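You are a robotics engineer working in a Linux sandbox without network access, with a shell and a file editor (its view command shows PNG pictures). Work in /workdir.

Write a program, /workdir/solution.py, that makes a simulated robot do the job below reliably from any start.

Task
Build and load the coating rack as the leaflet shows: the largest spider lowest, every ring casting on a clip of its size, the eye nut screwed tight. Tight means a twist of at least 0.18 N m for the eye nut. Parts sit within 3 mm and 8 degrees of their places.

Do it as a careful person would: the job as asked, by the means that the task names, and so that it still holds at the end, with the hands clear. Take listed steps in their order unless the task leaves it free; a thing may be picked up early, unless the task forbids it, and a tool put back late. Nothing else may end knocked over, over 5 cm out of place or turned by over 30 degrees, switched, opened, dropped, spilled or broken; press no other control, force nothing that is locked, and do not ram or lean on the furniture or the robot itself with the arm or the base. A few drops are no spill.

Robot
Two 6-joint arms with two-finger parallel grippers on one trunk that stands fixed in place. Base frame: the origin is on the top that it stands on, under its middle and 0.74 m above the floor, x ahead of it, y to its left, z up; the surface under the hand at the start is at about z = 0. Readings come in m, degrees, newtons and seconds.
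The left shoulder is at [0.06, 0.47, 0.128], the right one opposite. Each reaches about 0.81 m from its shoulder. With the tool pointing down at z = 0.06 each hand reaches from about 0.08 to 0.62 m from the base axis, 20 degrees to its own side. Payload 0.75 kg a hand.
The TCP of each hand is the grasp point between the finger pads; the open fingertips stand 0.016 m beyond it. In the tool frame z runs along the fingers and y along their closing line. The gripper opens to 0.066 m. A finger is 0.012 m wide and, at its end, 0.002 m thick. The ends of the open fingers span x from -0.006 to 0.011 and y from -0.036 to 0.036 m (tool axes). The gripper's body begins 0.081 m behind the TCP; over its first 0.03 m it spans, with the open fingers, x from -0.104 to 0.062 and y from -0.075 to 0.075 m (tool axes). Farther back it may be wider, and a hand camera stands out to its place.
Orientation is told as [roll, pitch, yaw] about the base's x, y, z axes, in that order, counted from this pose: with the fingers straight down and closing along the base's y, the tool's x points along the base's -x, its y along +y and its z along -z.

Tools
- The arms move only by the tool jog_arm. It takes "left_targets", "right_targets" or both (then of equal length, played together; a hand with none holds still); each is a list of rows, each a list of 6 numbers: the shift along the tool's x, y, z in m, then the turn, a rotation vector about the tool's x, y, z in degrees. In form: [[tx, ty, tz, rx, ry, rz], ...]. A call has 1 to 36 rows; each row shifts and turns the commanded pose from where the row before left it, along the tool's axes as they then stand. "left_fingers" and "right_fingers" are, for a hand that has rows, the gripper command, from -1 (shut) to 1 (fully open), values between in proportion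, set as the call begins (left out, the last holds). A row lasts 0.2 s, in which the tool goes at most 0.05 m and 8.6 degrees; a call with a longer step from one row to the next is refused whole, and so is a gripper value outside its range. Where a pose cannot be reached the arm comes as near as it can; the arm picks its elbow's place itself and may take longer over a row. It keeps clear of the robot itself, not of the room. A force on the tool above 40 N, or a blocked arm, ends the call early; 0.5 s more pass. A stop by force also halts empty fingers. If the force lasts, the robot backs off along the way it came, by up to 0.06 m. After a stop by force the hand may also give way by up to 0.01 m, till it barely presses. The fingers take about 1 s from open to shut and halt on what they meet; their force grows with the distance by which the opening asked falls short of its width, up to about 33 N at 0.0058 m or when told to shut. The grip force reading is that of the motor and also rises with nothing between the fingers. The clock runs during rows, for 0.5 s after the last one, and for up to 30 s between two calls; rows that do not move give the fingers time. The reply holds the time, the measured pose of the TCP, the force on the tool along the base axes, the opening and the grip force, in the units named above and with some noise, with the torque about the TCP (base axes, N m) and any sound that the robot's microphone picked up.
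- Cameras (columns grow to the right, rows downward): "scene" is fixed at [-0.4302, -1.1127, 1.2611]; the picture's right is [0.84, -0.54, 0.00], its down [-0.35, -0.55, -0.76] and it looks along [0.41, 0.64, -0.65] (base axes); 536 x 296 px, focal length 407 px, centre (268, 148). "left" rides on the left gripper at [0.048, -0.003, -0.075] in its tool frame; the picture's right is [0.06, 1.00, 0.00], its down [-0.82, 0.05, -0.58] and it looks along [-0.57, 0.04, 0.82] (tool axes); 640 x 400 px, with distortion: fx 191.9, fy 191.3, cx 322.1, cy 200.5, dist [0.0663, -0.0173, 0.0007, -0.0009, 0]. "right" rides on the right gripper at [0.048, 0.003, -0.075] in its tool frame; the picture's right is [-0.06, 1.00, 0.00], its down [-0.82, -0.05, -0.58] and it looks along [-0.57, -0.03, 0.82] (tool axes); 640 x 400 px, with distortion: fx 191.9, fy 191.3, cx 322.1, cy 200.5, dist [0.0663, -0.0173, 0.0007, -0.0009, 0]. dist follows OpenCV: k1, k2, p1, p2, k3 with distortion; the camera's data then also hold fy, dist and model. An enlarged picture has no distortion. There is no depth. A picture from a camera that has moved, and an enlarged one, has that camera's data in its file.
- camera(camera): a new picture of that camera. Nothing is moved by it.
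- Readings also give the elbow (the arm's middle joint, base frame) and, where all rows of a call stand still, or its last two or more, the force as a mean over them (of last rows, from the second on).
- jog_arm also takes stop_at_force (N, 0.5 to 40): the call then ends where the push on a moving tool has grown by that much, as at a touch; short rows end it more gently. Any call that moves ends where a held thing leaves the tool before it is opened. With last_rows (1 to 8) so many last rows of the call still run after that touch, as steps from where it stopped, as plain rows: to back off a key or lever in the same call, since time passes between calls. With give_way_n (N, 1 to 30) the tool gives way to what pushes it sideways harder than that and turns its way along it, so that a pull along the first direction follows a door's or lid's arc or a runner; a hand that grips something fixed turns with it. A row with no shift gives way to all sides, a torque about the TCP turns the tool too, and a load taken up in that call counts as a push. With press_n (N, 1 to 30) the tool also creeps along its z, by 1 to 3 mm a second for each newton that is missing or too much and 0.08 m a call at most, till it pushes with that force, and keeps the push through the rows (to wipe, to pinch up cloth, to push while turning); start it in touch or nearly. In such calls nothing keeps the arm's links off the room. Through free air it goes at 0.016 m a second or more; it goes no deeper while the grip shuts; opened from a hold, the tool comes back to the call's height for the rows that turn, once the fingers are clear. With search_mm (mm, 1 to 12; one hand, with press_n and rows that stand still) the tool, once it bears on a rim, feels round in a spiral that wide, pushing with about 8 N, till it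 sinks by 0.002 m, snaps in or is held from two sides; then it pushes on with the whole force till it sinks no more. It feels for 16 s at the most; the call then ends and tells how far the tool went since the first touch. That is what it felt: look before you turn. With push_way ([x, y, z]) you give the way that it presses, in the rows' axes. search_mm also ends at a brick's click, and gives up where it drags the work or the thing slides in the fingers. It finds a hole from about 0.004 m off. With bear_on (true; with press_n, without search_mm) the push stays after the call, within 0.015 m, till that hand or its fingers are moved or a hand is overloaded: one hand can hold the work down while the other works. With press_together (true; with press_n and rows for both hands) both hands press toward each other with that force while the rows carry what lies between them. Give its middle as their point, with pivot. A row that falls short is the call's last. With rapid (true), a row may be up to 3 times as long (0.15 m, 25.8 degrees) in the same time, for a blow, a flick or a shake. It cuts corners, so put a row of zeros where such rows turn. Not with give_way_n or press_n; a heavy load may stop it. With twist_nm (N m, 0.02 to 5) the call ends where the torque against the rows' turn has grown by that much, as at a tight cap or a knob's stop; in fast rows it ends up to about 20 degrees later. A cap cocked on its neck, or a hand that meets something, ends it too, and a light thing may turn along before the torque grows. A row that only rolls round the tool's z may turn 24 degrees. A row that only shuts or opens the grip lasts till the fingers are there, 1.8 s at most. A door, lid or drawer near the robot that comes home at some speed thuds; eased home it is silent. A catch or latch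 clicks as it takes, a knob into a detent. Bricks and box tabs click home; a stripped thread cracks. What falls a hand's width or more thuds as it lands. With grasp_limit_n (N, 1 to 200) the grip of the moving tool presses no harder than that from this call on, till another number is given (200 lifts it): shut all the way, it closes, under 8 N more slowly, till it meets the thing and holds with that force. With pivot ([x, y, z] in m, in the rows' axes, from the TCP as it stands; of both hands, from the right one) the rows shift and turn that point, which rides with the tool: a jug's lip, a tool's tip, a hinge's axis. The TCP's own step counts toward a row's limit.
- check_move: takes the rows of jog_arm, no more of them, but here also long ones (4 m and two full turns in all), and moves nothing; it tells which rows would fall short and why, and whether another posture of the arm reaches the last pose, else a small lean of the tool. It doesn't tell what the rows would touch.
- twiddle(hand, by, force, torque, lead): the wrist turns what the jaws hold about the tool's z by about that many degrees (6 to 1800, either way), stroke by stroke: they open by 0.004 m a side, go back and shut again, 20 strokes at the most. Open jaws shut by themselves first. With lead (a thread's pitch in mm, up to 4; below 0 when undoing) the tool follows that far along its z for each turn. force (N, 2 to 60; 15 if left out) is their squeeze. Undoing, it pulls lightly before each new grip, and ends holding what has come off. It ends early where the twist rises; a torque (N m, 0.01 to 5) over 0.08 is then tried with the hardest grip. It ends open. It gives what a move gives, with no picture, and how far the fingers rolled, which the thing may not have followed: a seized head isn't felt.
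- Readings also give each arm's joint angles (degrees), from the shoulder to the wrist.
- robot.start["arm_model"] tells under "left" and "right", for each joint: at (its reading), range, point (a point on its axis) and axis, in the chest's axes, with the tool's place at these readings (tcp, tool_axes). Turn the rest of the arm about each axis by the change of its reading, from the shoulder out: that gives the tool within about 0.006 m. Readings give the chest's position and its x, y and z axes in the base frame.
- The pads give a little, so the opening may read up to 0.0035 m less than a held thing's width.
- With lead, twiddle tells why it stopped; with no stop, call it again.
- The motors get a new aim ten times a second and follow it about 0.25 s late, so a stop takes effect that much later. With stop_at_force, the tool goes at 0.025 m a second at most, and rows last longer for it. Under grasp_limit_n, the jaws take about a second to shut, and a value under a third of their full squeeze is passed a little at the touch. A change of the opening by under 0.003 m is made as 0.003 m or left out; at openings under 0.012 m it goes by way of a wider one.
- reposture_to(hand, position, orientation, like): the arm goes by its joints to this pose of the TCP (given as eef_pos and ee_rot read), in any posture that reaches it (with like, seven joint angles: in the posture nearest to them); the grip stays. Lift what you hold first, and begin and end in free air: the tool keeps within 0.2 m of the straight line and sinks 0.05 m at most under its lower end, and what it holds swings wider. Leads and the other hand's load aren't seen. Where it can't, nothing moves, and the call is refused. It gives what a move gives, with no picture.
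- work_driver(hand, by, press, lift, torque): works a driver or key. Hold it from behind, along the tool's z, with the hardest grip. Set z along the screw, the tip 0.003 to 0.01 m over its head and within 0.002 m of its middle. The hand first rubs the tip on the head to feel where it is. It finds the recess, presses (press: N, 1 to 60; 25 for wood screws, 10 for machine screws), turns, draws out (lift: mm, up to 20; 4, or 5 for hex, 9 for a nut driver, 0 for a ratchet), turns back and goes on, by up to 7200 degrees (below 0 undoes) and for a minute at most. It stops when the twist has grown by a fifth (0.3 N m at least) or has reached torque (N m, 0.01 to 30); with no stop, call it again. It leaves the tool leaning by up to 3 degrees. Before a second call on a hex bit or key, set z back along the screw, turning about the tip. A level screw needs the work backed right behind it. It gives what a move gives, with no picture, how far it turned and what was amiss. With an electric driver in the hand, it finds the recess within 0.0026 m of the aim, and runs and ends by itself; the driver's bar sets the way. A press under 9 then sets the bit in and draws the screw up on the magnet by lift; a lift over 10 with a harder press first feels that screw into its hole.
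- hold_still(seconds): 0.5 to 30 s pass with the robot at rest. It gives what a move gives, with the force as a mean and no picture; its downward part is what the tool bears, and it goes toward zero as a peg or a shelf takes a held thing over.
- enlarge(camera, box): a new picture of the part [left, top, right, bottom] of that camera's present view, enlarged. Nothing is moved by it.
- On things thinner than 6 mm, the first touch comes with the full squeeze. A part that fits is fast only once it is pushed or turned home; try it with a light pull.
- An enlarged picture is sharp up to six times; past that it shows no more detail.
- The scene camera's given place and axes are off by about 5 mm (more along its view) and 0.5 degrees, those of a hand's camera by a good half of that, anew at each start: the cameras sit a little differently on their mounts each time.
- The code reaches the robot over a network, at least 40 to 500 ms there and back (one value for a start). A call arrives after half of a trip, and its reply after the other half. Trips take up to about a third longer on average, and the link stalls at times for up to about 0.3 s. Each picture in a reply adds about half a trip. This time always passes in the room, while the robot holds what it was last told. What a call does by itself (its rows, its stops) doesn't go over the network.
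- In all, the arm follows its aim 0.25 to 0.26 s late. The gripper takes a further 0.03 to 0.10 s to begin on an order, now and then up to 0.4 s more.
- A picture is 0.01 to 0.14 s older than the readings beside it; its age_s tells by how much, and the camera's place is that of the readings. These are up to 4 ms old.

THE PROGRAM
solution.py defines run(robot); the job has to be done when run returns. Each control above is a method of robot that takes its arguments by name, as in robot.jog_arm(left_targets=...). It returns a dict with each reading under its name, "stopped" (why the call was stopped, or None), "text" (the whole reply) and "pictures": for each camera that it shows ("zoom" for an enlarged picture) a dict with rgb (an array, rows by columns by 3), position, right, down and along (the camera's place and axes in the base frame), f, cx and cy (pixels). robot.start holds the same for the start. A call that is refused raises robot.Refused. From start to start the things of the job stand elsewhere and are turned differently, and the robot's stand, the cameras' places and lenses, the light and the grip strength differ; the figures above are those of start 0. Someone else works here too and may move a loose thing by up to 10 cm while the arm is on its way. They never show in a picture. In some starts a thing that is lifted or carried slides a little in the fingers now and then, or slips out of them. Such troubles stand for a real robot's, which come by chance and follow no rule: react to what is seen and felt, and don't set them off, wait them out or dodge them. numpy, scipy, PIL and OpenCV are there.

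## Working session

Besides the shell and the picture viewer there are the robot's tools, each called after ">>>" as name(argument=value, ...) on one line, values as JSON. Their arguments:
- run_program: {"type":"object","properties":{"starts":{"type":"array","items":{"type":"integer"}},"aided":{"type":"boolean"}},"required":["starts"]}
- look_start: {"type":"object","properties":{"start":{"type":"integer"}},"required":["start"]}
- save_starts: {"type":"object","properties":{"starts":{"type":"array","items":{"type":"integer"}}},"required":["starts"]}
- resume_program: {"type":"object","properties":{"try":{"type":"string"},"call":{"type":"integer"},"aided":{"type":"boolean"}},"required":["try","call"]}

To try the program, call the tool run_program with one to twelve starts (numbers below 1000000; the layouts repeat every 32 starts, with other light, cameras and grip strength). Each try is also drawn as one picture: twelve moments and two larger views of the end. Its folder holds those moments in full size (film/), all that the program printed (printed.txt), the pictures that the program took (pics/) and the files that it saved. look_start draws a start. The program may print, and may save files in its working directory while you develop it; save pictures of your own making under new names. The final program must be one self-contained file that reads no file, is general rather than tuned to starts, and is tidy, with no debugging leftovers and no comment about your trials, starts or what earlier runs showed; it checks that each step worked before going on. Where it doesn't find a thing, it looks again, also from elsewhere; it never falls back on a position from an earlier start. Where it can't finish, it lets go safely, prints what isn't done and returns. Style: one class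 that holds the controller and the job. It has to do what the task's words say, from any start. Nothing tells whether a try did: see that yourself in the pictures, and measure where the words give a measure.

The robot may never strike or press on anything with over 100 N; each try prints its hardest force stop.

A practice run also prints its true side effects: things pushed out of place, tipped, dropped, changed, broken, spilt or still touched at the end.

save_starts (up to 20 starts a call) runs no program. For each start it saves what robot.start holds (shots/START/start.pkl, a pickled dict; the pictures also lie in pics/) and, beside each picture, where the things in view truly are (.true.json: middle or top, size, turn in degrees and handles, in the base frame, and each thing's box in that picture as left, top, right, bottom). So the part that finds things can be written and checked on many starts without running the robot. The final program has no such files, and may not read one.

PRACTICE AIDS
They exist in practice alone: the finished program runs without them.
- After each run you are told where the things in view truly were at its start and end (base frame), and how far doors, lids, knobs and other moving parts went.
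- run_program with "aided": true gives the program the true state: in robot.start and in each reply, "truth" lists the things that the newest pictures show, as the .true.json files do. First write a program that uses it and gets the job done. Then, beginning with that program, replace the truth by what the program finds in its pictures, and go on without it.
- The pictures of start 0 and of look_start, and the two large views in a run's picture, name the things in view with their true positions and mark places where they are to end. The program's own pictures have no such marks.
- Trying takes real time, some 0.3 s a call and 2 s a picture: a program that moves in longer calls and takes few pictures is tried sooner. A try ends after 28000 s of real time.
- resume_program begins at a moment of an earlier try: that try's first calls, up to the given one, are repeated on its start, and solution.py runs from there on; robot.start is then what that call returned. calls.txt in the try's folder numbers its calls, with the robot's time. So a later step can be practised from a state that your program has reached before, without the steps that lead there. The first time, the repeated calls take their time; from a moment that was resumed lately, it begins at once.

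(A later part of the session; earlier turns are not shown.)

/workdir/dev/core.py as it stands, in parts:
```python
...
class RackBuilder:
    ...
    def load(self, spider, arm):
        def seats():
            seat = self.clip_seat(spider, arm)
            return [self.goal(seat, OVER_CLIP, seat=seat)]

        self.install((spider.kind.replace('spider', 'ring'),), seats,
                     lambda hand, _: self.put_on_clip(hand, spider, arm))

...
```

```bash
cd /workdir; cat src/g_hands.py src/h_nut.py src/i_job.py
```

```text
    # ------------------------------------------------------------ keeping track of things

    def sight(self, hand, thing, spread, radius=.006, span=.12, picture=None, share=.62):
        """The thing's pose, measured anew near the expected one; None if it isn't there."""
        picture = picture or self.close_up(hand, thing, radius + 3 * MM)
        fit = self.measure(picture, thing, spread, radius, self.yaws_for(thing.shape, span))
        return fit.pose if fit.share > share and fit.count >= 12 else None

    def sight_among(self, hand, thing, poses, otherwise=None):
        """The thing's pose, near whichever of these poses the picture bears out best, if any."""
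        picture = self.photograph(hand, np.vstack([carried(pose, thing.shape.edges[:, :3]) for pose in poses]), .005)
        fits = [self.measure(picture, thing, 2 * IN_FINGERS, .003, pose=pose) for pose in poses]
        best = max(fits, key=lambda fit: fit.share * min(1, fit.count / len(thing.shape.edges) / .4))
        return best.pose if best.share > .72 and best.count >= 12 else otherwise

    def best_views(self, hand, thing):
        """Poses from which the hand's camera sees much of a thing on the rack from nearby."""
        def worth(pose):
            view = dict(self.lens[hand], hand=hand, q=self.joints_for(hand, pose), opening=self.opening(hand))
            share = len(self.visible_edges(view, thing, thing.pose)) / len(thing.shape.edges)
            return share - 2 * norm(self.camera(view)[:3, 3] - thing.pose[:3, 3])

        return sorted(self.viewpoints(hand, thing, 60), key=worth, reverse=True)[:3]

    def forget(self, thing):
        """Has the thing looked for anew; with a ring, also the tray and the other loose rings."""
        trays, rings = (self.all_of('tray'), self.loose(RINGS)) if thing.kind in RINGS else ([], [])
        self.things = self.all_but(thing, *trays, *rings)
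        self.last_seen = [lost.pose[:2, 3] for lost in trays + [thing]]

    def take_stock(self, kinds):
        """Looks for what has been lost from sight. As one part may hide another, only the lack of a
        thing of these kinds holds up the work."""
        if not self.last_seen and self.loose(kinds):
            return
        first, self.last_seen = self.last_seen, []
        hand = self.nearer_hand(*first[-1:])
        for wanted in (STOCK, STOCK | RINGS_BY_SIZE, STOCK | RINGS_BY_SIZE):
            try:
                self.search((hand, OTHER[hand]), wanted, first)
            except RuntimeError as trouble:
                print(f'While looking: {trouble}.')
            if self.loose(kinds):
                return
        raise RuntimeError(f'no further {kinds[0]} is to be found')

    def locate(self, hand, thing):
        """Measures a loose thing from close by. If it lies elsewhere, the move needs a new plan."""
        ring, spread = thing.kind in RINGS, ON_TABLE if thing.kind in NUTS else RESTING
        picture = self.close_up(hand, thing, .009)
        pose = self.sight(hand, thing, spread, picture=picture, share=.85 if ring else .62)
        if pose is None:
            pose = self.sight(hand, thing, spread, .03, .3, share=.85 if ring else .75)
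        if pose is None and ring:
            share, fallen = self.identify_fallen(picture, (thing.kind,), thing)
            pose = fallen.pose if share > .66 else None
        if pose is None:
            self.forget(thing)
            raise RuntimeError(f'the {thing.kind} is not where it was')
        before, thing.pose = thing.pose, pose
        if apart(before, pose) > .015:
            raise RuntimeError(f'the {thing.kind} lies a little off')

    def rack_mark(self):
        """What shows the rack's place best from above: its top spider, or else its stand."""
        spiders = [thing for thing in self.all_of(*SPIDERS) if thing.fitted]
        return max(spiders, key=lambda spider: spider.pose[2, 3], default=self.stand)

    def move_rack(self, mark, seen):
        """Shifts the whole rack to where its mark is seen."""
        place = carried(seen, (STUD_TOP if mark is self.stand else .01) * Z)
        yaw = yaw_of(seen @ inv(mark.pose)) * (mark is not self.stand)
        yaw -= np.clip(yaw, -SPIDER_PLAY, SPIDER_PLAY)
        move = flat(*place[:2], yaw) @ shift(*-self.stand.pose[:2, 3])
        for thing in self.things:
            if thing.fitted or thing is self.stand:
                thing.pose = move @ thing.pose

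    def find_rack(self, hand):
        """Looks for the rack from high above, and brings the hand back to its place over it."""
        mark, over = self.rack_mark(), inv(self.stand.pose) @ self.tool(hand)
        for side in (0, .1, -.1):
            self.overlook(hand, self.stand.pose[:2, 3] + (0, side))
            seen = self.sight(hand, mark, LOOSELY, .12, np.pi, share=.52)
            if seen is not None:
                self.move_rack(mark, self.sight_among(hand, mark, [seen], seen))
                self.travel(hand, self.stand.pose @ over)
                return
        raise RuntimeError('could not find the rack')

    def track_rack(self, hand, points=None):
        """Measures the rack's mark, or its part round these points, as this hand sees it now."""
        mark = self.rack_mark()
        for last in (False, True):
            view = mark.shape.edges[:, :3] if points is None else points
            picture = self.photograph(hand, carried(mark.pose, view), .008 if points is None else .02)
            seen = self.sight(hand, mark, ON_POST, .003, .06, picture)
            if seen is not None:
                self.move_rack(mark, seen)
                return seen
            if not last:
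                self.find_rack(hand)
        return mark.pose

    def confirm(self, hand, thing, seen, others):
        """Makes sure that a thing which was let go sits on its seat, if need be from better places.
        If not, it counts as loose again, at whichever of the other poses it is seen."""
        if self.sits_at(seen, thing.pose):
            return
        astray = None
        for pose in self.best_views(hand, thing):
            self.travel(hand, pose)
            seen = self.sight_among(hand, thing, others)
            if self.sits_at(seen, thing.pose):
                return
            astray = seen if astray is None else astray
        if astray is None:
            self.forget(thing)
            raise RuntimeError(f'the {thing.kind} is not in its place')
        thing.pose = astray
        raise RuntimeError(f'the {thing.kind} does not sit right')

    @staticmethod
    def sits_at(seen, seat):
        """Whether a measured pose is the seat's, as far as the camera can tell."""
        if seen is None:
            return False
        off = inv(seat) @ seen
        return norm(off[:2, 3]) < 4 * MM and abs(off[2, 3]) < 5 * MM and off[2, 2] > np.cos(10 * DEG)

    # ------------------------------------------------------------ picking and placing

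    def pick(self, hand, thing, grasp):
        self.park(OTHER[hand])
        self.set_fingers(hand, grasp.opening)
        self.travel(hand, shift(z=HOVER) @ self.tool_on(thing.pose, grasp))
        for height in (.012, 0):
            self.locate(hand, thing)
            goal = shift(z=height) @ self.tool_on(thing.pose, grasp)
            if room_around(hand, shift(z=-height) @ goal, self.opening(hand), self.obstacles(thing)) < -2 * MM:
                raise RuntimeError(f'the {thing.kind} needs another grasp')
            self.glide(hand, goal)
            self.settle(hand, goal, 1.5 * MM if height else .6 * MM)
            if self.bearing(hand) and self.tool(hand)[2, 3] > goal[2, 3] + 3 * MM:
                raise RuntimeError(f'the fingers do not get down round the {thing.kind}')
        if thing.kind == 'lying nut':
            # Its eye is safe in the pads only if the fingertips touch the table.
            self.glide(hand, shift(z=-2.5 * MM) @ goal)
        self.set_fingers(hand, 0)
        centred = shift(y=(inv(goal) @ self.tool(hand))[1, 3]) @ inv(self.tool(hand)) @ thing.pose
        self.held[hand], thing.grip, thing.grasp = thing, centred, grasp
        self.rise(hand, HOVER)
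        self.check_grip(hand)

    def check_held(self, hand):
        if self.opening(hand) < self.held[hand].grasp.width / 2:
            raise RuntimeError(f'the {self.held[hand].kind} is not in the fingers')

    def check_grip(self, hand):
        """Measures how the held thing lies in the fingers now, unless they hide it or it mirrors them."""
        self.check_held(hand)
        thing = self.held[hand]
        if thing.kind == 'nut' or thing.kind in STOOD_UP:
            return
        pose = self.sight(hand, thing, IN_FINGERS, .004)
        if pose is None:
            slips = [shift(*PAD + slide * Z) @ turn(Y, swing * DEG) @ shift(*-PAD)
                     for slide in (-.003, 0, .003, .006) for swing in range(-30, 31, 10)]
            pose = self.sight_among(hand, thing, [self.tool(hand) @ slip @ thing.grip for slip in slips])
        if pose is None:
            raise RuntimeError(f'the {thing.kind} has shifted in the fingers')
        thing.grip = inv(self.tool(hand)) @ pose

    def carry(self, hand, pose):
        self.travel(hand, pose @ inv(self.held[hand].grip))
        self.check_grip(hand)

    def bring(self, hand, pose, within=None):
        """Takes the held thing straight to this pose; False if something holds it up."""
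        thing = self.held[hand]
        goal = pose @ inv(thing.grip)
        if self.glide(hand, goal) and within:
            self.settle(hand, goal, within)
        self.check_held(hand)
        short = self.pose_of(thing)[2, 3] - pose[2, 3]
        return short + self.reply[hand + '_wrist_force'][2] * .25 * MM < 5 * MM

    def release(self, hand, pose, height):
        """Lets go of the thing, which comes to rest at this pose, and lifts the hand off it."""
        thing = self.held[hand]
        thing.pose, self.held[hand] = pose, None
        self.set_fingers(hand, thing.grasp.opening)
        self.rise(hand, height)

    def set_down(self, hand, spot):
        thing = self.held[hand]
        self.carry(hand, shift(z=HOVER) @ spot)
        tips = carried(spot @ inv(thing.grip), FINGERTIP_CORNERS)[:, 2].min()
        low = shift(z=max(.5 * MM, MM - tips)) @ spot
        self.bring(hand, shift(z=7 * MM) @ low, 1.5 * MM)
        self.bring(hand, low)
        if thing.kind in STOOD_UP and spot[2, 2] > .5:
            thing.kind, spot = STOOD_UP[thing.kind], spot @ inv(NEARLY_UPRIGHT)
            thing.shape = SHAPES[thing.kind]
        self.release(hand, spot, HOVER)

    def lower_on_post(self, hand, goal):
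        """Takes the held thing over the stud and down to the goal. Returns its seat."""
        thing, height = self.held[hand], goal.pose[2, 3]
        self.carry(hand, shift(z=goal.height) @ goal.pose)
        before = self.stand.pose
        self.track_rack(hand)
        move = self.stand.pose @ inv(before)
        self.bring(hand, shift(z=STUD_TOP + .004 - height) @ move @ goal.pose, .5 * MM)
        levels = np.r_[STUD_TOP - .006, STUD_TOP - .016, np.arange(POST_TOP - .005, 0, -.018)]
        for level in np.r_[levels[levels > height + .004], height]:
            pose = shift(z=level - height) @ move @ goal.pose
            if not any(self.bring(hand, pose @ wiggle) for wiggle in WIGGLES):
                raise RuntimeError(f'the {thing.kind} does not go down the post')
        return move @ goal.seat

    def put_on_post(self, hand, goal):
        thing = self.held[hand]
        self.release(hand, self.lower_on_post(hand, goal), goal.height)
        stuck = [shift(z=height) @ thing.pose for height in np.arange(0, POST_TOP + .005 - thing.pose[2, 3], .004)]
        self.confirm(hand, thing, self.sight(hand, thing, ON_POST, 0), stuck)

    def put_on_stud(self, hand, goal):
        """Lets the nut sink onto the start of its thread; screwing shows whether it did."""
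        self.release(hand, self.lower_on_post(hand, goal), SHAPES['nut'].height)

    def put_on_clip(self, hand, spider, arm):
        ring = self.held[hand]
        self.carry(hand, shift(z=OVER_CLIP) @ self.clip_seat(spider, arm))
        ends = carried(turn(Z, arm * np.pi / 2), np.outer((0, spider.shape.radius), X))
        seat = self.clip_seat(spider, arm, self.track_rack(hand, ends))
        self.bring(hand, shift(z=.016) @ seat, .8 * MM)
        if not self.bring(hand, shift(z=1.5 * MM) @ seat, .8 * MM):
            raise RuntimeError(f'the {ring.kind} does not go over its clip')
        self.release(hand, seat, OVER_CLIP)
        perched = [seat @ shift(z=height) @ turn(axis, tilt * DEG) for height in (0, .005, .01, .014)
                   for axis in (X, Y) for tilt in (-30, -15, 0, 15, 30)]
        self.confirm(hand, ring, self.sight(hand, ring, ON_POST), perched)

    def put_away(self, hand):
        """Frees the hand: lifts it off the rack and sets what it still holds on a bare spot."""
        tool = self.tool(hand)
        self.rise(hand, max(.02, ENTRY + .03 - tool[2, 3]) if apart(tool, self.stand.pose) < .05 else .03)
        thing = self.held[hand]
        if thing is None:
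            return
        if self.opening(hand) < 2 * MM:
            self.release(hand, self.pose_of(thing), HOVER)
            self.forget(thing)
            return
        balls = self.obstacles()
        spot = min((spot.pose for spot in self.free_spots(thing.shape, balls, 150)), key=lambda spot:
                   self.strain(hand, spot @ inv(thing.grip), HOVER, thing.grasp.opening, balls))
        self.travel(hand, shift(z=1.5 * HOVER) @ spot @ inv(thing.grip))
        self.glide(hand, shift(z=3 * MM) @ spot @ inv(thing.grip), stop_at_force=10)
        self.release(hand, spot, HOVER)

    # ------------------------------------------------------------ screwing

    @staticmethod
    def wrist_angle(hand, pose):
        """The last joint's angle, counted clockwise as seen from above."""
        return SENSE[hand] * solve_joints(hand, pose)[5]

    def over_eye(self, hand, nut, angle):
        """The tool's pose on the nut's axis, with the wrist at this angle."""
        pose = shift(*nut.pose[:3, 3]) @ ON_EYE
        return pose @ turn(Z, angle - self.wrist_angle(hand, pose))

    def roll(self, hand, angle, sink):
        """Turns the wrist alone, going down by the thread's lead and by `sink`. Returns the twist then felt."""
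        depth, shares = PITCH * angle / (2 * np.pi) + sink, np.linspace(0, 1, int(angle / (7 * DEG)) + 2)[1:]
        poses = [self.aim[hand] @ flat(0, 0, share * angle, share * depth) for share in shares]
        self.drive(hand, [solve_joints(hand, pose) for pose in poses], rest=2)
        return self.reply[hand + '_torque'][2]

    def stroke(self, hand, running, step):
        """One clockwise stroke; True if the nut is tight then. Once it resists, the steps are small and
        the hand bears down harder, so that the stand doesn't turn along.
        running: the twists felt so far while it ran freely."""
        felt, sunk = [0.0, 0.0], 0.0
        while np.mean(felt[-2:]) < TIGHT and len(felt) < 60:
            left = WRIST_RANGE - self.wrist_angle(hand, self.reading(hand))
            if left < 3 * DEG:
                break
            resists = max(felt[-2:]) > .35 * TIGHT
            sink = MM if resists and sunk < 10 * MM and not self.bearing(hand) else 0.0
            twist = self.roll(hand, min(left, 2 * DEG if resists else step), sink)
            felt.append(twist - np.median(running or [twist]))
            sunk += sink
            if felt[-1] < .35 * TIGHT:
                running.append(twist)
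        self.roll(hand, 0, -sunk)
        return np.mean(felt[-2:]) >= TIGHT

    def grip_eye(self, hand, nut, angle):
        """Rolls the open hand back to this wrist angle, grips the eye by its flats and bears down on it.
        The rack is measured before and after that half turn, so that the camera's errors cancel."""
        before = self.track_rack(hand)
        for part in np.linspace(self.wrist_angle(hand, self.tool(hand)), angle, 3):
            self.glide(hand, self.over_eye(hand, nut, part), pace=1)
        after = self.track_rack(hand)
        if apart(before, after) < .008:
            self.move_rack(self.rack_mark(), shift(*(before - after)[:3, 3] / 2) @ after)
        goal = self.over_eye(hand, nut, angle)
        self.settle(hand, goal, .7 * MM, 5)
        self.set_fingers(hand, 0)
        if self.opening(hand) < 2.5 * MM:
            self.forget(nut)
            raise RuntimeError('the eye nut is not on its stud')
        self.glide(hand, shift(z=min(0, self.tool(hand)[2, 3] - goal[2, 3]) - 5 * MM) @ goal)

    def grip_angle(self, hand, nut):
        """The wrist's angle at which the fingers meet the eye's flats with the longest way to turn."""
        return (self.wrist_angle(hand, nut.pose @ ON_EYE) + WRIST_RANGE) % np.pi - WRIST_RANGE

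    def screw_down(self, hand, nut):
        """Runs the nut down in half turns until it is tight."""
        self.park(OTHER[hand])
        self.set_fingers(hand, FULL_OPENING)
        self.travel(hand, self.over_eye(hand, nut, min(self.grip_angle(hand, nut) + np.pi, WRIST_RANGE)))
        running = []
        for _ in range(16):
            angle, way_left = self.grip_angle(hand, nut), nut.pose[2, 3] - self.stack_height()
            try:
                self.grip_eye(hand, nut, angle)
                tight = self.stroke(hand, running, (20 if way_left > 1.6 * PITCH else 8) * DEG)
                turned = self.wrist_angle(hand, self.tool(hand)) - angle
            finally:
                self.set_fingers(hand, FULL_OPENING)
            nut.pose = nut.pose @ flat(0, 0, -turned, -min(way_left, PITCH * turned / (2 * np.pi)))
            if tight and nut.pose[2, 3] > (THREAD_START + self.stack_height()) / 2:
                raise RuntimeError('the eye nut jams before it is down')
            if tight:
                return
        raise RuntimeError('the eye nut does not get tight')

    # ------------------------------------------------------------ the job

    def loose(self, kinds):
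        return [thing for thing in self.all_of(*kinds) if not thing.fitted]

    def install(self, kinds, seats, fit_in):
        """Brings one loose thing of these kinds to one of the seats(), and returns it."""
        self.failed_ways = []
        for _ in range(14):
            self.take_stock(kinds)
            way = self.next_move(kinds, seats())
            if way is None:
                print(f'Looking again: no hand can bring the {kinds[0]} from where it was seen.')
                self.forget(self.loose(kinds)[0])
                continue
            try:
                self.pick(way.hand, way.thing, way.grasp)
                if way.goal.seat is None:
                    self.set_down(way.hand, way.goal.pose)
                    continue
                fit_in(way.hand, way.goal)
                way.thing.fitted = True
                return way.thing
            except RuntimeError as trouble:
                print(f'Trying again: {trouble}.')
                self.failed_ways.append(way)
                self.persist(self.put_away, way.hand)
        raise RuntimeError(f'the {kinds[0]} would not go to its place')

    def stack_height(self):
        return FLANGE_TOP + sum(thing.shape.height for thing in self.things
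                                if thing.fitted and thing.kind not in RINGS + NUTS)

    def stack(self, *kinds):
        return self.install(kinds, lambda: self.post_seats(kinds[0], self.stack_height()), self.put_on_post)

    def load(self, spider, arm):
        def seats():
            seat = self.clip_seat(spider, arm)
            return [self.goal(seat, OVER_CLIP, seat=seat)]

        self.install((spider.kind.replace('spider', 'ring'),), seats,
                     lambda hand, _: self.put_on_clip(hand, spider, arm))

    def fasten(self):
        if not any(nut.fitted for nut in self.all_of('nut')):
            self.install(NUTS, lambda: self.post_seats('nut', THREAD_START), self.put_on_stud)
        self.screw_down(self.nearer_hand(), self.all_of('nut')[0])
        self.nut_tight = True

    def build(self):
        self.survey()
        for size in SIZES:
            self.stack(*SPACERS)
            spider = self.stack(size + ' spider')
            for arm in range(4):
                self.load(spider, arm)
        self.stack(*COLLARS)
        self.persist(self.fasten)

    def not_done(self):
        parts = {'spacer': 3, 'collar': 1, **dict.fromkeys(SPIDERS, 1), **dict.fromkeys(RINGS, 4)}
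        missing = {kind: number - sum(thing.fitted for thing in self.all_of(kind)) for kind, number in parts.items()}
        return ([f'{number} x {kind} not fitted' for kind, number in missing.items() if number]
                + ['eye nut not tight'] * (not self.nut_tight))

    def run(self):
        try:
            self.build()
        except (RuntimeError, ValueError, self.robot.Refused) as trouble:
            print(f'Stopping: {trouble}.')
        for hand in HANDS:
            try:
                if self.held[hand]:
                    self.persist(self.put_away, hand)
                self.set_fingers(hand, FULL_OPENING)
                self.park(hand)
            except (RuntimeError, ValueError, self.robot.Refused) as trouble:
                print(f'Could not clear the {hand} hand: {trouble}.')
        left = self.not_done()
        print('Not done: ' + ', '.join(left) + '.' if left else 'The rack is built and loaded, its eye nut tight.')
```

```bash
cd /workdir; cut -c1-200 runs/052_start110/calls.txt | tail -150; ls runs/052_start110/pics | tail -20; ls runs/052_start110/film
```

```text
897 1706.2 s jog_arm
898 1706.2 s enlarge
899 1707.0 s reposture_to
900 1708.8 s jog_arm
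901 1710.3 s jog_arm
902 1711.9 s jog_arm
903 1713.5 s jog_arm
904 1715.0 s jog_arm
905 1716.6 s jog_arm
906 1718.2 s jog_arm
907 1719.7 s jog_arm
908 1721.3 s jog_arm
909 1722.9 s jog_arm
910 1724.4 s jog_arm
911 1726.0 s jog_arm
912 1727.5 s jog_arm
913 1729.1 s jog_arm
914 1730.7 s jog_arm
915 1732.2 s jog_arm
916 1733.4 s jog_arm
917 1735.1 s jog_arm
918 1735.2 s enlarge
919 1736.8 s jog_arm
920 1741.4 s jog_arm
921 1746.0 s jog_arm
922 1746.0 s enlarge
923 1746.8 s reposture_to
924 1748.7 s jog_arm
925 1750.4 s jog_arm
926 1752.0 s jog_arm
927 1753.5 s jog_arm
928 1755.1 s jog_arm
929 1756.7 s jog_arm
930 1758.2 s jog_arm
931 1759.8 s jog_arm
932 1761.3 s jog_arm
933 1762.9 s jog_arm
934 1764.5 s jog_arm
935 1765.6 s jog_arm
936 1767.3 s jog_arm
937 1767.4 s enlarge
938 1769.0 s jog_arm
939 1773.4 s jog_arm
940 1778.0 s jog_arm
941 1778.0 s enlarge
942 1778.9 s reposture_to
943 1780.6 s jog_arm
944 1782.2 s jog_arm
945 1783.8 s jog_arm
946 1785.3 s jog_arm
947 1786.9 s jog_arm
948 1788.5 s jog_arm
949 1790.0 s jog_arm
950 1791.6 s jog_arm
951 1793.2 s jog_arm
952 1794.8 s jog_arm
953 1796.4 s jog_arm
954 1797.5 s jog_arm
955 1800.1 s jog_arm
956 1800.2 s enlarge
957 1801.8 s jog_arm
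958 1806.2 s jog_arm
959 1810.7 s jog_arm
960 1810.8 s enlarge
961 1811.6 s reposture_to
962 1812.4 s reposture_to
963 1813.2 s reposture_to
964 1814.0 s reposture_to
965 1814.8 s reposture_to
966 1816.7 s jog_arm
967 1818.4 s jog_arm
968 1820.1 s jog_arm
969 1821.7 s jog_arm
970 1823.2 s jog_arm
971 1824.8 s jog_arm
972 1826.4 s jog_arm
973 1827.9 s jog_arm
974 1829.5 s jog_arm
975 1831.0 s jog_arm
976 1832.7 s jog_arm
977 1833.8 s jog_arm
978 1836.4 s jog_arm
979 1836.5 s enlarge
980 1838.1 s jog_arm
981 1842.7 s jog_arm
982 1847.3 s jog_arm
983 1847.3 s enlarge
984 1848.2 s reposture_to
985 1848.9 s reposture_to
986 1850.7 s jog_arm
987 1852.3 s jog_arm
988 1853.6 s jog_arm
989 1855.0 s jog_arm
990 1856.3 s jog_arm
991 1857.7 s jog_arm
992 1859.0 s jog_arm
993 1860.4 s jog_arm
994 1861.8 s jog_arm
995 1863.1 s jog_arm
996 1864.5 s jog_arm
997 1865.8 s jog_arm
998 1867.2 s jog_arm
999 1868.6 s jog_arm
1000 1869.9 s jog_arm
1001 1871.3 s jog_arm
1002 1872.6 s jog_arm
1003 1874.0 s jog_arm
1004 1875.4 s jog_arm
1005 1876.7 s jog_arm
1006 1878.1 s jog_arm
1007 1879.5 s jog_arm
1008 1880.8 s jog_arm
1009 1882.2 s jog_arm
1010 1883.3 s jog_arm
1011 1884.5 s jog_arm
1012 1886.2 s jog_arm
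1013 1886.3 s enlarge
1014 1887.9 s jog_arm
1015 1892.5 s jog_arm
1016 1897.1 s jog_arm
1017 1897.1 s enlarge
1018 1898.0 s reposture_to
1019 1899.7 s jog_arm
1020 1901.3 s jog_arm
1021 1902.6 s jog_arm
1022 1904.0 s jog_arm
1023 1905.3 s jog_arm
1024 1906.7 s jog_arm
1025 1908.0 s jog_arm
1026 1909.4 s jog_arm
1027 1910.8 s jog_arm
1028 1912.1 s jog_arm
1029 1913.5 s jog_arm
1030 1914.8 s jog_arm
1031 1916.2 s jog_arm
1032 1917.4 s jog_arm
1033 1918.5 s jog_arm
1034 1919.7 s jog_arm
1035 1920.8 s jog_arm
1036 1922.0 s jog_arm
1037 1923.2 s jog_arm
1038 1924.3 s jog_arm
1039 1925.5 s jog_arm
1040 1926.7 s jog_arm
1041 1927.9 s jog_arm
1042 1929.0 s jog_arm
1043 1930.8 s jog_arm
1044 1932.2 s jog_arm
1045 1933.1 s jog_arm
1046 1939.2 s jog_arm
918_zoom.json
918_zoom.png
920_zoom.json
920_zoom.png
934_zoom.json
934_zoom.png
936_zoom.json
936_zoom.png
943_zoom.json
943_zoom.png
954_zoom.json
954_zoom.png
958_zoom.json
958_zoom.png
979_zoom.json
979_zoom.png
983_zoom.json
983_zoom.png
998_zoom.json
998_zoom.png
00_0s.png
01_61s.png
02_106s.png
03_184s.png
04_323s.png
05_446s.png
06_695s.png
07_917s.png
08_1134s.png
09_1395s.png
10_1633s.png
11_1939s.png
```

```bash
cd /workdir; cat > dev/lastpics.py <<'EOF'
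import sys, json, glob, os, re
import numpy as np
run = sys.argv[1]
files = sorted(glob.glob(f'/workdir/runs/{run}/pics/*.json'), key=lambda f: int(os.path.basename(f).split('_')[0]))
a, b = (int(x) for x in sys.argv[2].split(':'))
for f in files:
    n = int(os.path.basename(f).split('_')[0])
    if not a <= n <= b: continue
    d = json.load(open(f))
    p, al = np.array(d['position']), np.array(d['along'])
    if 'cx' in d:
        from PIL import Image
        w, h = Image.open(f[:-5] + '.png').size
        ray = al + np.array(d['right']) * (w / 2 - d['cx']) / d['f'] + np.array(d['down']) * (h / 2 - d['cy']) / d['f']
    hit = p + ray * (0.04 - p[2]) / ray[2]
    print(os.path.basename(f), np.round(p, 3), np.round(hit[:2], 3), round(d['f']))
EOF
python dev/lastpics.py 052_start110 0:2000 | awk 'NR%1==0' | sed -n '50,330p'
```

```text
112_right.json [ 0.236 -0.143  0.401] [ 0.474 -0.155] 192
113_zoom.json [ 0.236 -0.143  0.401] [ 0.42  -0.236] 1121
114_zoom.json [ 0.236 -0.143  0.401] [ 0.255 -0.261] 577
115_zoom.json [ 0.236 -0.143  0.401] [ 0.246 -0.482] 579
116_zoom.json [ 0.236 -0.143  0.402] [ 0.393 -0.423] 1136
117_zoom.json [ 0.236 -0.143  0.402] [ 0.398 -0.476] 1143
120_right.json [ 0.344 -0.327  0.4  ] [ 0.691 -0.341] 192
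121_zoom.json [ 0.344 -0.327  0.4  ] [ 0.47  -0.466] 1135
122_zoom.json [ 0.344 -0.327  0.4  ] [ 0.451 -0.425] 1145
123_zoom.json [ 0.344 -0.327  0.4  ] [ 0.442 -0.004] 1161
130_zoom.json [0.353 0.091 0.153] [0.33  0.086] 948
133_zoom.json [0.352 0.09  0.13 ] [0.329 0.087] 807
138_zoom.json [0.352 0.091 0.153] [0.319 0.086] 798
142_zoom.json [0.364 0.423 0.132] [0.391 0.431] 805
151_zoom.json [ 0.468 -0.452  0.142] [ 0.46 -0.44] 1090
154_zoom.json [ 0.467 -0.453  0.12 ] [ 0.46  -0.442] 909
161_zoom.json [ 0.467 -0.453  0.142] [ 0.456 -0.438] 888
164_zoom.json [ 0.294 -0.042  0.265] [ 0.33  -0.033] 909
165_zoom.json [ 0.294 -0.042  0.265] [ 0.305 -0.042] 682
183_zoom.json [ 0.293 -0.044  0.266] [ 0.308 -0.042] 1119
186_zoom.json [ 0.257 -0.298  0.142] [ 0.269 -0.281] 270
188_zoom.json [ 0.256 -0.298  0.117] [ 0.269 -0.281] 247
194_zoom.json [ 0.254 -0.299  0.138] [ 0.274 -0.277] 240
197_zoom.json [ 0.304 -0.013  0.269] [ 0.295 -0.079] 240
198_zoom.json [ 0.304 -0.013  0.269] [ 0.306 -0.029] 612
211_zoom.json [ 0.306 -0.013  0.264] [ 0.302 -0.02 ] 362
216_zoom.json [0.18  0.31  0.151] [0.204 0.305] 701
218_zoom.json [0.178 0.309 0.127] [0.201 0.305] 597
223_zoom.json [0.18 0.31 0.15] [0.21  0.305] 574
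227_zoom.json [ 0.26  -0.046  0.161] [ 0.225 -0.056] 570
228_zoom.json [ 0.26  -0.046  0.161] [ 0.241 -0.053] 294
234_zoom.json [ 0.259 -0.042  0.161] [ 0.231 -0.053] 677
239_zoom.json [0.15  0.112 0.153] [0.171 0.106] 701
241_zoom.json [0.15  0.112 0.128] [0.171 0.108] 597
246_zoom.json [0.15  0.112 0.152] [0.179 0.107] 578
248_zoom.json [ 0.161 -0.15   0.132] [ 0.164 -0.129] 574
258_zoom.json [ 0.165 -0.134  0.139] [ 0.171 -0.12 ] 752
260_zoom.json [ 0.166 -0.134  0.114] [ 0.172 -0.121] 634
266_zoom.json [ 0.167 -0.133  0.137] [ 0.175 -0.115] 614
269_zoom.json [ 0.31  -0.091  0.168] [ 0.309 -0.12 ] 619
270_zoom.json [ 0.31  -0.091  0.168] [ 0.308 -0.093] 317
277_zoom.json [ 0.309 -0.095  0.168] [ 0.31  -0.114] 725
283_zoom.json [0.241 0.239 0.148] [0.206 0.235] 703
285_zoom.json [0.241 0.238 0.124] [0.207 0.235] 626
292_zoom.json [0.239 0.24  0.146] [0.191 0.236] 610
295_zoom.json [0.142 0.055 0.123] [0.158 0.014] 600
303_zoom.json [ 0.173 -0.006  0.136] [0.169 0.014] 734
304_zoom.json [ 0.173 -0.006  0.136] [0.169 0.014] 445
310_left.json [0.227 0.189 0.405] [0.48  0.177] 192
311_zoom.json [0.227 0.189 0.405] [0.266 0.198] 435
312_zoom.json [0.227 0.189 0.406] [0.254 0.088] 1158
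313_zoom.json [0.227 0.189 0.406] [0.263 0.152] 1154
314_zoom.json [0.227 0.189 0.406] [0.273 0.214] 1142
315_zoom.json [0.227 0.189 0.406] [0.337 0.203] 1134
316_zoom.json [0.227 0.189 0.406] [0.282 0.276] 1143
317_zoom.json [0.227 0.189 0.406] [0.328 0.141] 1137
318_zoom.json [0.227 0.189 0.406] [0.347 0.265] 1130
319_zoom.json [0.227 0.189 0.406] [0.198 0.164] 1062
320_zoom.json [0.227 0.188 0.406] [0.374 0.384] 1130
322_left.json [0.181 0.103 0.407] [0.336 0.038] 192
323_zoom.json [0.181 0.103 0.406] [0.091 0.009] 1154
326_zoom.json [0.168 0.175 0.154] [0.183 0.172] 707
329_zoom.json [0.168 0.176 0.13 ] [0.183 0.173] 597
336_zoom.json [0.167 0.177 0.151] [0.188 0.174] 570
340_zoom.json [ 0.176 -0.175  0.137] [ 0.163 -0.164] 561
352_zoom.json [ 0.176 -0.176  0.135] [ 0.171 -0.156] 740
354_zoom.json [ 0.178 -0.178  0.113] [ 0.173 -0.16 ] 640
359_zoom.json [ 0.178 -0.176  0.134] [ 0.171 -0.151] 614
363_zoom.json [ 0.355 -0.044  0.163] [ 0.39  -0.043] 609
364_zoom.json [ 0.355 -0.044  0.163] [ 0.371 -0.043] 296
371_zoom.json [ 0.357 -0.042  0.171] [ 0.384 -0.038] 721
375_zoom.json [0.072 0.014 0.14 ] [0.079 0.011] 970
377_zoom.json [0.073 0.014 0.118] [0.079 0.012] 833
383_zoom.json [0.074 0.013 0.141] [0.082 0.011] 799
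390_left.json [0.203 0.204 0.4  ] [0.435 0.196] 192
391_zoom.json [0.203 0.204 0.4  ] [0.234 0.193] 423
392_zoom.json [0.203 0.204 0.4  ] [0.272 0.214] 1145
393_zoom.json [0.203 0.204 0.4  ] [0.262 0.151] 1149
394_zoom.json [0.203 0.204 0.4  ] [0.252 0.09 ] 1143
395_zoom.json [0.203 0.204 0.401] [0.338 0.203] 1128
396_zoom.json [0.203 0.204 0.401] [0.28  0.275] 1136
397_zoom.json [0.203 0.204 0.401] [0.346 0.265] 1126
398_zoom.json [0.203 0.204 0.401] [0.312 0.112] 1129
399_zoom.json [0.203 0.204 0.401] [0.33  0.141] 1129
401_left.json [0.239 0.159 0.404] [0.49 0.15] 192
402_zoom.json [0.239 0.159 0.404] [0.375 0.381] 1132
406_zoom.json [0.317 0.08  0.146] [0.319 0.108] 696
409_zoom.json [0.315 0.083 0.124] [0.317 0.11 ] 588
414_zoom.json [0.315 0.085 0.145] [0.318 0.123] 565
416_zoom.json [0.31  0.02  0.171] [0.305 0.023] 557
417_zoom.json [0.31  0.02  0.171] [ 0.31  -0.001] 318
425_zoom.json [0.312 0.023 0.166] [0.307 0.024] 668
430_zoom.json [ 0.392 -0.469  0.141] [ 0.399 -0.458] 1077
432_zoom.json [ 0.391 -0.47   0.118] [ 0.399 -0.46 ] 909
440_zoom.json [ 0.39 -0.47  0.14] [ 0.402 -0.455] 888
443_zoom.json [ 0.304 -0.025  0.269] [ 0.317 -0.06 ] 888
444_zoom.json [ 0.304 -0.025  0.269] [ 0.298 -0.029] 410
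455_zoom.json [ 0.304 -0.027  0.266] [ 0.309 -0.04 ] 1129
459_zoom.json [ 0.245 -0.554  0.145] [ 0.251 -0.551] 320
461_zoom.json [ 0.242 -0.553  0.122] [ 0.249 -0.55 ] 271
465_zoom.json [ 0.241 -0.552  0.142] [ 0.256 -0.551] 249
468_zoom.json [ 0.308 -0.025  0.268] [ 0.332 -0.04 ] 249
469_zoom.json [ 0.308 -0.025  0.268] [ 0.304 -0.025] 379
480_zoom.json [ 0.308 -0.026  0.267] [ 0.313 -0.03 ] 460
485_zoom.json [0.24  0.235 0.149] [0.271 0.228] 795
487_zoom.json [0.239 0.234 0.126] [0.268 0.23 ] 693
493_zoom.json [0.238 0.234 0.149] [0.279 0.228] 678
495_zoom.json [0.281 0.388 0.13 ] [0.312 0.406] 679
502_zoom.json [0.273 0.299 0.153] [0.285 0.295] 815
504_zoom.json [0.274 0.298 0.132] [0.284 0.296] 685
510_zoom.json [0.272 0.299 0.152] [0.286 0.297] 645
515_zoom.json [ 0.177 -0.18   0.133] [ 0.169 -0.174] 639
525_zoom.json [ 0.158 -0.121  0.128] [ 0.168 -0.149] 821
527_zoom.json [ 0.158 -0.124  0.107] [ 0.168 -0.15 ] 732
534_zoom.json [ 0.159 -0.124  0.13 ] [ 0.174 -0.163] 730
538_zoom.json [ 0.388 -0.12   0.193] [ 0.334 -0.056] 744
539_zoom.json [ 0.388 -0.12   0.193] [ 0.334 -0.063] 452
546_zoom.json [ 0.386 -0.117  0.197] [ 0.346 -0.071] 829
551_zoom.json [0.296 0.399 0.139] [0.309 0.405] 835
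553_zoom.json [0.296 0.4   0.114] [0.308 0.406] 704
557_zoom.json [0.295 0.4   0.136] [0.311 0.409] 678
559_zoom.json [ 0.333 -0.018  0.204] [0.353 0.005] 691
560_zoom.json [ 0.333 -0.018  0.204] [ 0.331 -0.024] 357
568_zoom.json [ 0.334 -0.016  0.209] [ 0.35  -0.003] 809
573_zoom.json [0.3   0.101 0.144] [0.264 0.097] 788
575_zoom.json [0.301 0.1   0.124] [0.265 0.097] 712
579_zoom.json [0.299 0.102 0.145] [0.249 0.098] 697
581_zoom.json [0.222 0.027 0.188] [ 0.28  -0.026] 697
582_zoom.json [0.222 0.027 0.188] [ 0.278 -0.024] 429
592_zoom.json [0.225 0.03  0.191] [ 0.267 -0.016] 788
595_zoom.json [0.238 0.167 0.148] [0.261 0.162] 785
597_zoom.json [0.239 0.168 0.13 ] [0.261 0.163] 680
605_zoom.json [0.238 0.168 0.152] [0.268 0.164] 661
607_zoom.json [0.262 0.373 0.13 ] [0.289 0.383] 661
616_zoom.json [0.257 0.372 0.133] [0.281 0.38 ] 813
618_zoom.json [0.257 0.37  0.11 ] [0.279 0.379] 712
625_zoom.json [0.256 0.372 0.131] [0.286 0.385] 692
628_zoom.json [0.19  0.046 0.131] [0.167 0.013] 704
637_zoom.json [ 0.136 -0.014  0.126] [0.161 0.01 ] 833
640_zoom.json [ 0.137 -0.015  0.103] [0.159 0.006] 740
647_zoom.json [ 0.136 -0.017  0.125] [0.171 0.016] 752
649_zoom.json [ 0.226 -0.122  0.188] [ 0.296 -0.059] 774
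650_zoom.json [ 0.226 -0.122  0.188] [ 0.285 -0.064] 450
657_zoom.json [ 0.231 -0.122  0.192] [ 0.277 -0.076] 813
661_zoom.json [ 0.457 -0.007  0.141] [ 0.46 -0.  ] 1022
663_zoom.json [ 0.462 -0.011  0.122] [ 0.462 -0.003] 880
670_zoom.json [ 0.463 -0.01   0.146] [0.461 0.002] 868
675_zoom.json [ 0.319 -0.049  0.267] [ 0.283 -0.048] 869
676_zoom.json [ 0.319 -0.049  0.267] [ 0.315 -0.055] 383
687_zoom.json [ 0.318 -0.049  0.262] [ 0.298 -0.053] 1128
693_zoom.json [ 0.471 -0.271  0.14 ] [ 0.461 -0.261] 334
695_zoom.json [ 0.47  -0.272  0.117] [ 0.461 -0.262] 286
701_zoom.json [ 0.468 -0.272  0.136] [ 0.453 -0.257] 267
704_zoom.json [ 0.304 -0.011  0.269] [ 0.302 -0.057] 266
705_zoom.json [ 0.304 -0.011  0.269] [ 0.314 -0.028] 424
718_zoom.json [ 0.303 -0.013  0.266] [ 0.303 -0.034] 389
722_zoom.json [0.332 0.29  0.151] [0.351 0.286] 946
724_zoom.json [0.331 0.289 0.13 ] [0.349 0.287] 798
729_zoom.json [0.331 0.29  0.154] [0.356 0.287] 782
732_zoom.json [ 0.276 -0.049  0.238] [ 0.233 -0.056] 805
733_zoom.json [ 0.276 -0.049  0.238] [ 0.27  -0.052] 423
741_zoom.json [ 0.268 -0.044  0.242] [ 0.246 -0.056] 947
745_zoom.json [0.378 0.426 0.144] [0.39  0.427] 994
746_zoom.json [0.378 0.426 0.144] [0.39  0.427] 527
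748_zoom.json [0.38  0.429 0.118] [0.389 0.43 ] 833
761_left.json [0.222 0.223 0.399] [0.467 0.215] 192
762_zoom.json [0.222 0.223 0.399] [0.263 0.195] 424
763_zoom.json [0.222 0.223 0.399] [0.339 0.206] 1133
764_zoom.json [0.222 0.223 0.399] [0.332 0.144] 1132
765_zoom.json [0.222 0.223 0.399] [0.364 0.387] 1126
768_zoom.json [0.367 0.427 0.139] [0.378 0.428] 995
770_zoom.json [0.364 0.427 0.116] [0.374 0.427] 841
775_zoom.json [0.361 0.426 0.14 ] [0.376 0.427] 823
778_zoom.json [ 0.303 -0.108  0.248] [ 0.303 -0.091] 816
779_zoom.json [ 0.303 -0.108  0.248] [ 0.305 -0.079] 484
785_zoom.json [ 0.308 -0.104  0.255] [ 0.303 -0.098] 984
789_zoom.json [0.346 0.16  0.157] [0.337 0.153] 956
791_zoom.json [0.346 0.159 0.134] [0.336 0.154] 814
800_zoom.json [0.344 0.161 0.158] [0.331 0.155] 782
808_left.json [0.211 0.208 0.402] [0.462 0.199] 192
809_zoom.json [0.211 0.208 0.402] [0.256 0.196] 419
810_zoom.json [0.211 0.208 0.402] [0.339 0.205] 1132
811_zoom.json [0.211 0.208 0.402] [0.35  0.117] 1128
812_zoom.json [0.211 0.208 0.402] [0.35  0.117] 1128
815_zoom.json [0.271 0.228 0.129] [0.33 0.22] 939
817_zoom.json [0.269 0.229 0.104] [0.326 0.222] 904
823_zoom.json [0.269 0.229 0.127] [0.357 0.219] 968
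825_zoom.json [ 0.28  -0.045  0.204] [ 0.449 -0.043] 968
826_zoom.json [ 0.28  -0.045  0.204] [ 0.384 -0.047] 348
832_zoom.json [ 0.285 -0.046  0.208] [ 0.399 -0.047] 911
835_left.json [0.204 0.2   0.402] [0.446 0.191] 192
836_zoom.json [0.204 0.2   0.402] [0.244 0.194] 414
837_zoom.json [0.203 0.2   0.402] [0.349 0.116] 1128
840_zoom.json [0.351 0.085 0.151] [0.355 0.119] 1130
842_zoom.json [0.357 0.084 0.12 ] [0.36  0.113] 1023
848_zoom.json [0.356 0.085 0.14 ] [0.361 0.128] 1047
850_zoom.json [0.363 0.459 0.124] [0.408 0.459] 1047
857_zoom.json [0.41  0.409 0.126] [0.411 0.442] 942
859_zoom.json [0.409 0.409 0.102] [0.409 0.44 ] 844
863_zoom.json [0.409 0.409 0.125] [0.408 0.455] 880
866_zoom.json [0.3   0.065 0.222] [ 0.309 -0.076] 911
867_zoom.json [0.3   0.065 0.222] [ 0.309 -0.054] 502
876_zoom.json [0.298 0.063 0.223] [ 0.309 -0.039] 943
880_zoom.json [ 0.512 -0.441  0.121] [ 0.49  -0.472] 1058
882_zoom.json [ 0.511 -0.441  0.098] [ 0.491 -0.47 ] 959
888_zoom.json [ 0.513 -0.442  0.121] [ 0.48  -0.488] 1018
892_zoom.json [ 0.279 -0.088  0.248] [0.355 0.033] 1006
893_zoom.json [ 0.279 -0.088  0.248] [ 0.306 -0.027] 380
900_zoom.json [ 0.28  -0.089  0.245] [ 0.335 -0.001] 1133
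903_zoom.json [ 0.368 -0.513  0.137] [ 0.397 -0.514] 744
905_zoom.json [ 0.366 -0.516  0.113] [ 0.394 -0.516] 632
918_zoom.json [ 0.394 -0.455  0.083] [ 0.399 -0.396] 667
920_zoom.json [ 0.393 -0.455  0.058] [ 0.398 -0.415] 710
934_zoom.json [ 0.313 -0.253  0.138] [ 0.34  -0.248] 923
936_zoom.json [ 0.315 -0.25   0.114] [ 0.341 -0.248] 735
943_zoom.json [ 0.34  -0.042  0.259] [ 0.314 -0.039] 356
954_zoom.json [ 0.261 -0.038  0.258] [ 0.304 -0.038] 355
958_zoom.json [ 0.359 -0.042  0.255] [ 0.311 -0.04 ] 348
979_zoom.json [0.32  0.005 0.256] [ 0.313 -0.036] 356
983_zoom.json [ 0.3   -0.088  0.256] [ 0.302 -0.042] 358
998_zoom.json [0.319 0.005 0.255] [ 0.313 -0.036] 355
1002_zoom.json [ 0.3   -0.087  0.256] [ 0.303 -0.041] 356
1017_zoom.json [0.319 0.004 0.254] [ 0.313 -0.038] 348
1022_zoom.json [ 0.3   -0.089  0.258] [ 0.303 -0.041] 362
1041_zoom.json [0.319 0.004 0.253] [ 0.312 -0.041] 344
1045_zoom.json [ 0.301 -0.088  0.254] [ 0.302 -0.041] 355
1075_zoom.json [0.321 0.004 0.253] [ 0.314 -0.037] 351
1079_zoom.json [ 0.298 -0.088  0.254] [ 0.301 -0.041] 356
```

View /workdir/runs/052_start110/film.png

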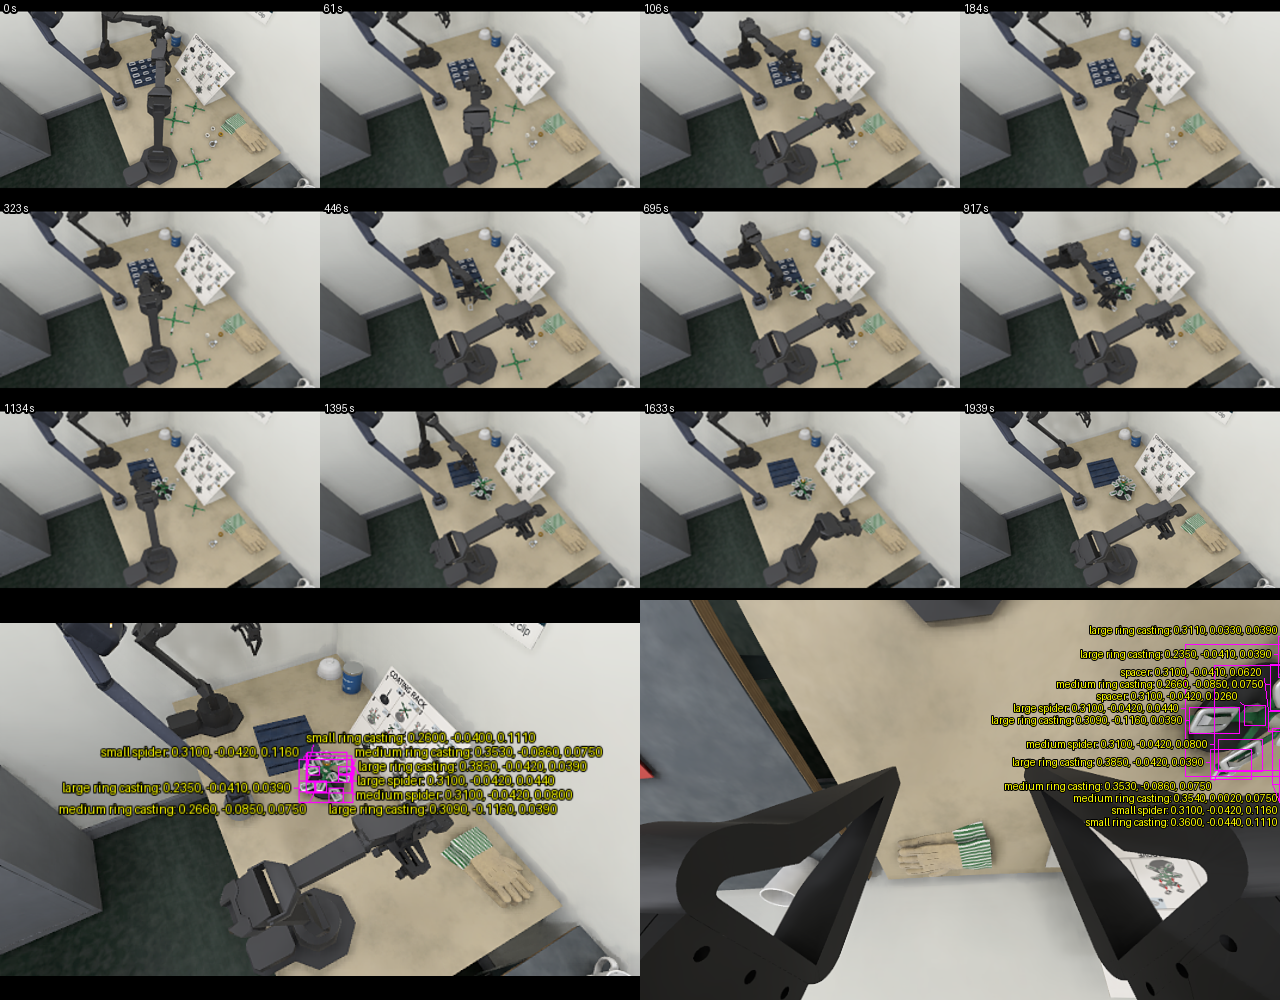

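```bash
cd /workdir/dev; cat mv.py | head -30; python mv.py 3 0.66 052_start110:377,383,398,406,409,414,416,425,371
```

```text
"""mv.py cols scale run:n,n run:a-b ... : pictures of several runs with their best fits"""
from v import *
cols,sc=int(sys.argv[1]),float(sys.argv[2]); ims=[]
for arg in sys.argv[3:]:
    run,spec=arg.split(':'); L=load(run); P={e['n']:e for e in L if e['kind']=='pic'}; F={}
    for e in L:
        if e['kind']=='fit': F.setdefault(e['n'],[]).append(e)
    ns=[]
    for part in spec.split(','):
        if '-' in part: a,b=map(int,part.split('-')); ns+=[n for n in P if a<=n<=b]
        else: ns.append(int(part))
    for n in ns:
        im=picture(P[n])['rgb'][:,:,::-1]; im=cv2.copyMakeBorder(im,0,max(0,400-im.shape[0]),0,max(0,640-im.shape[1]),0)[:400,:640]
        im=cv2.resize(im,None,fx=sc,fy=sc,interpolation=cv2.INTER_AREA if sc<1 else cv2.INTER_CUBIC); txt=run.split('start')[-1]+':'+str(n)
        for f in sorted(F.get(n,[]),key=lambda f:-f['count'])[:1]:
            if f['uv'] is None: continue
            txt+=' %s %.2f %d'%(f['what'],f['share'],f['count'])
            for u,g in zip(f['uv'].astype(float),f['good']): cv2.circle(im,tuple(np.round((u+.5)*sc-.5).astype(int).tolist()),1,(0,0,255) if g else (255,255,0),-1)
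        cv2.putText(im,txt,(4,14),0,0.5,(255,0,255),1); ims.append(im)
while len(ims)%cols: ims.append(ims[0]*0)
cv2.imwrite('/workdir/view/a.png',np.vstack([np.hstack(ims[i:i+cols]) for i in range(0,len(ims),cols)]))Traceback (most recent call last):
  File "/workdir/dev/mv.py", line 5, in <module>
    run,spec=arg.split(':'); L=load(run); P={e['n']:e for e in L if e['kind']=='pic'}; F={}
                               ~~~~^^^^^
  File "/workdir/dev/v.py", line 3, in load
    def load(run): return pickle.load(open((sorted(glob.glob(f'/workdir/runs/{run}*'),key=len)[0])+'/log.pkl','rb'))
                                      ~~~~^^^^^^^^^^^^^^^^^^^^^^^^^^^^^^^^^^^^^^^^^^^^^^^^^^^^^^^^^^^^^^^^^^^^^^^^^
FileNotFoundError: [Errno 2] No such file or directory: '/workdir/runs/052_start110/log.pkl'
```

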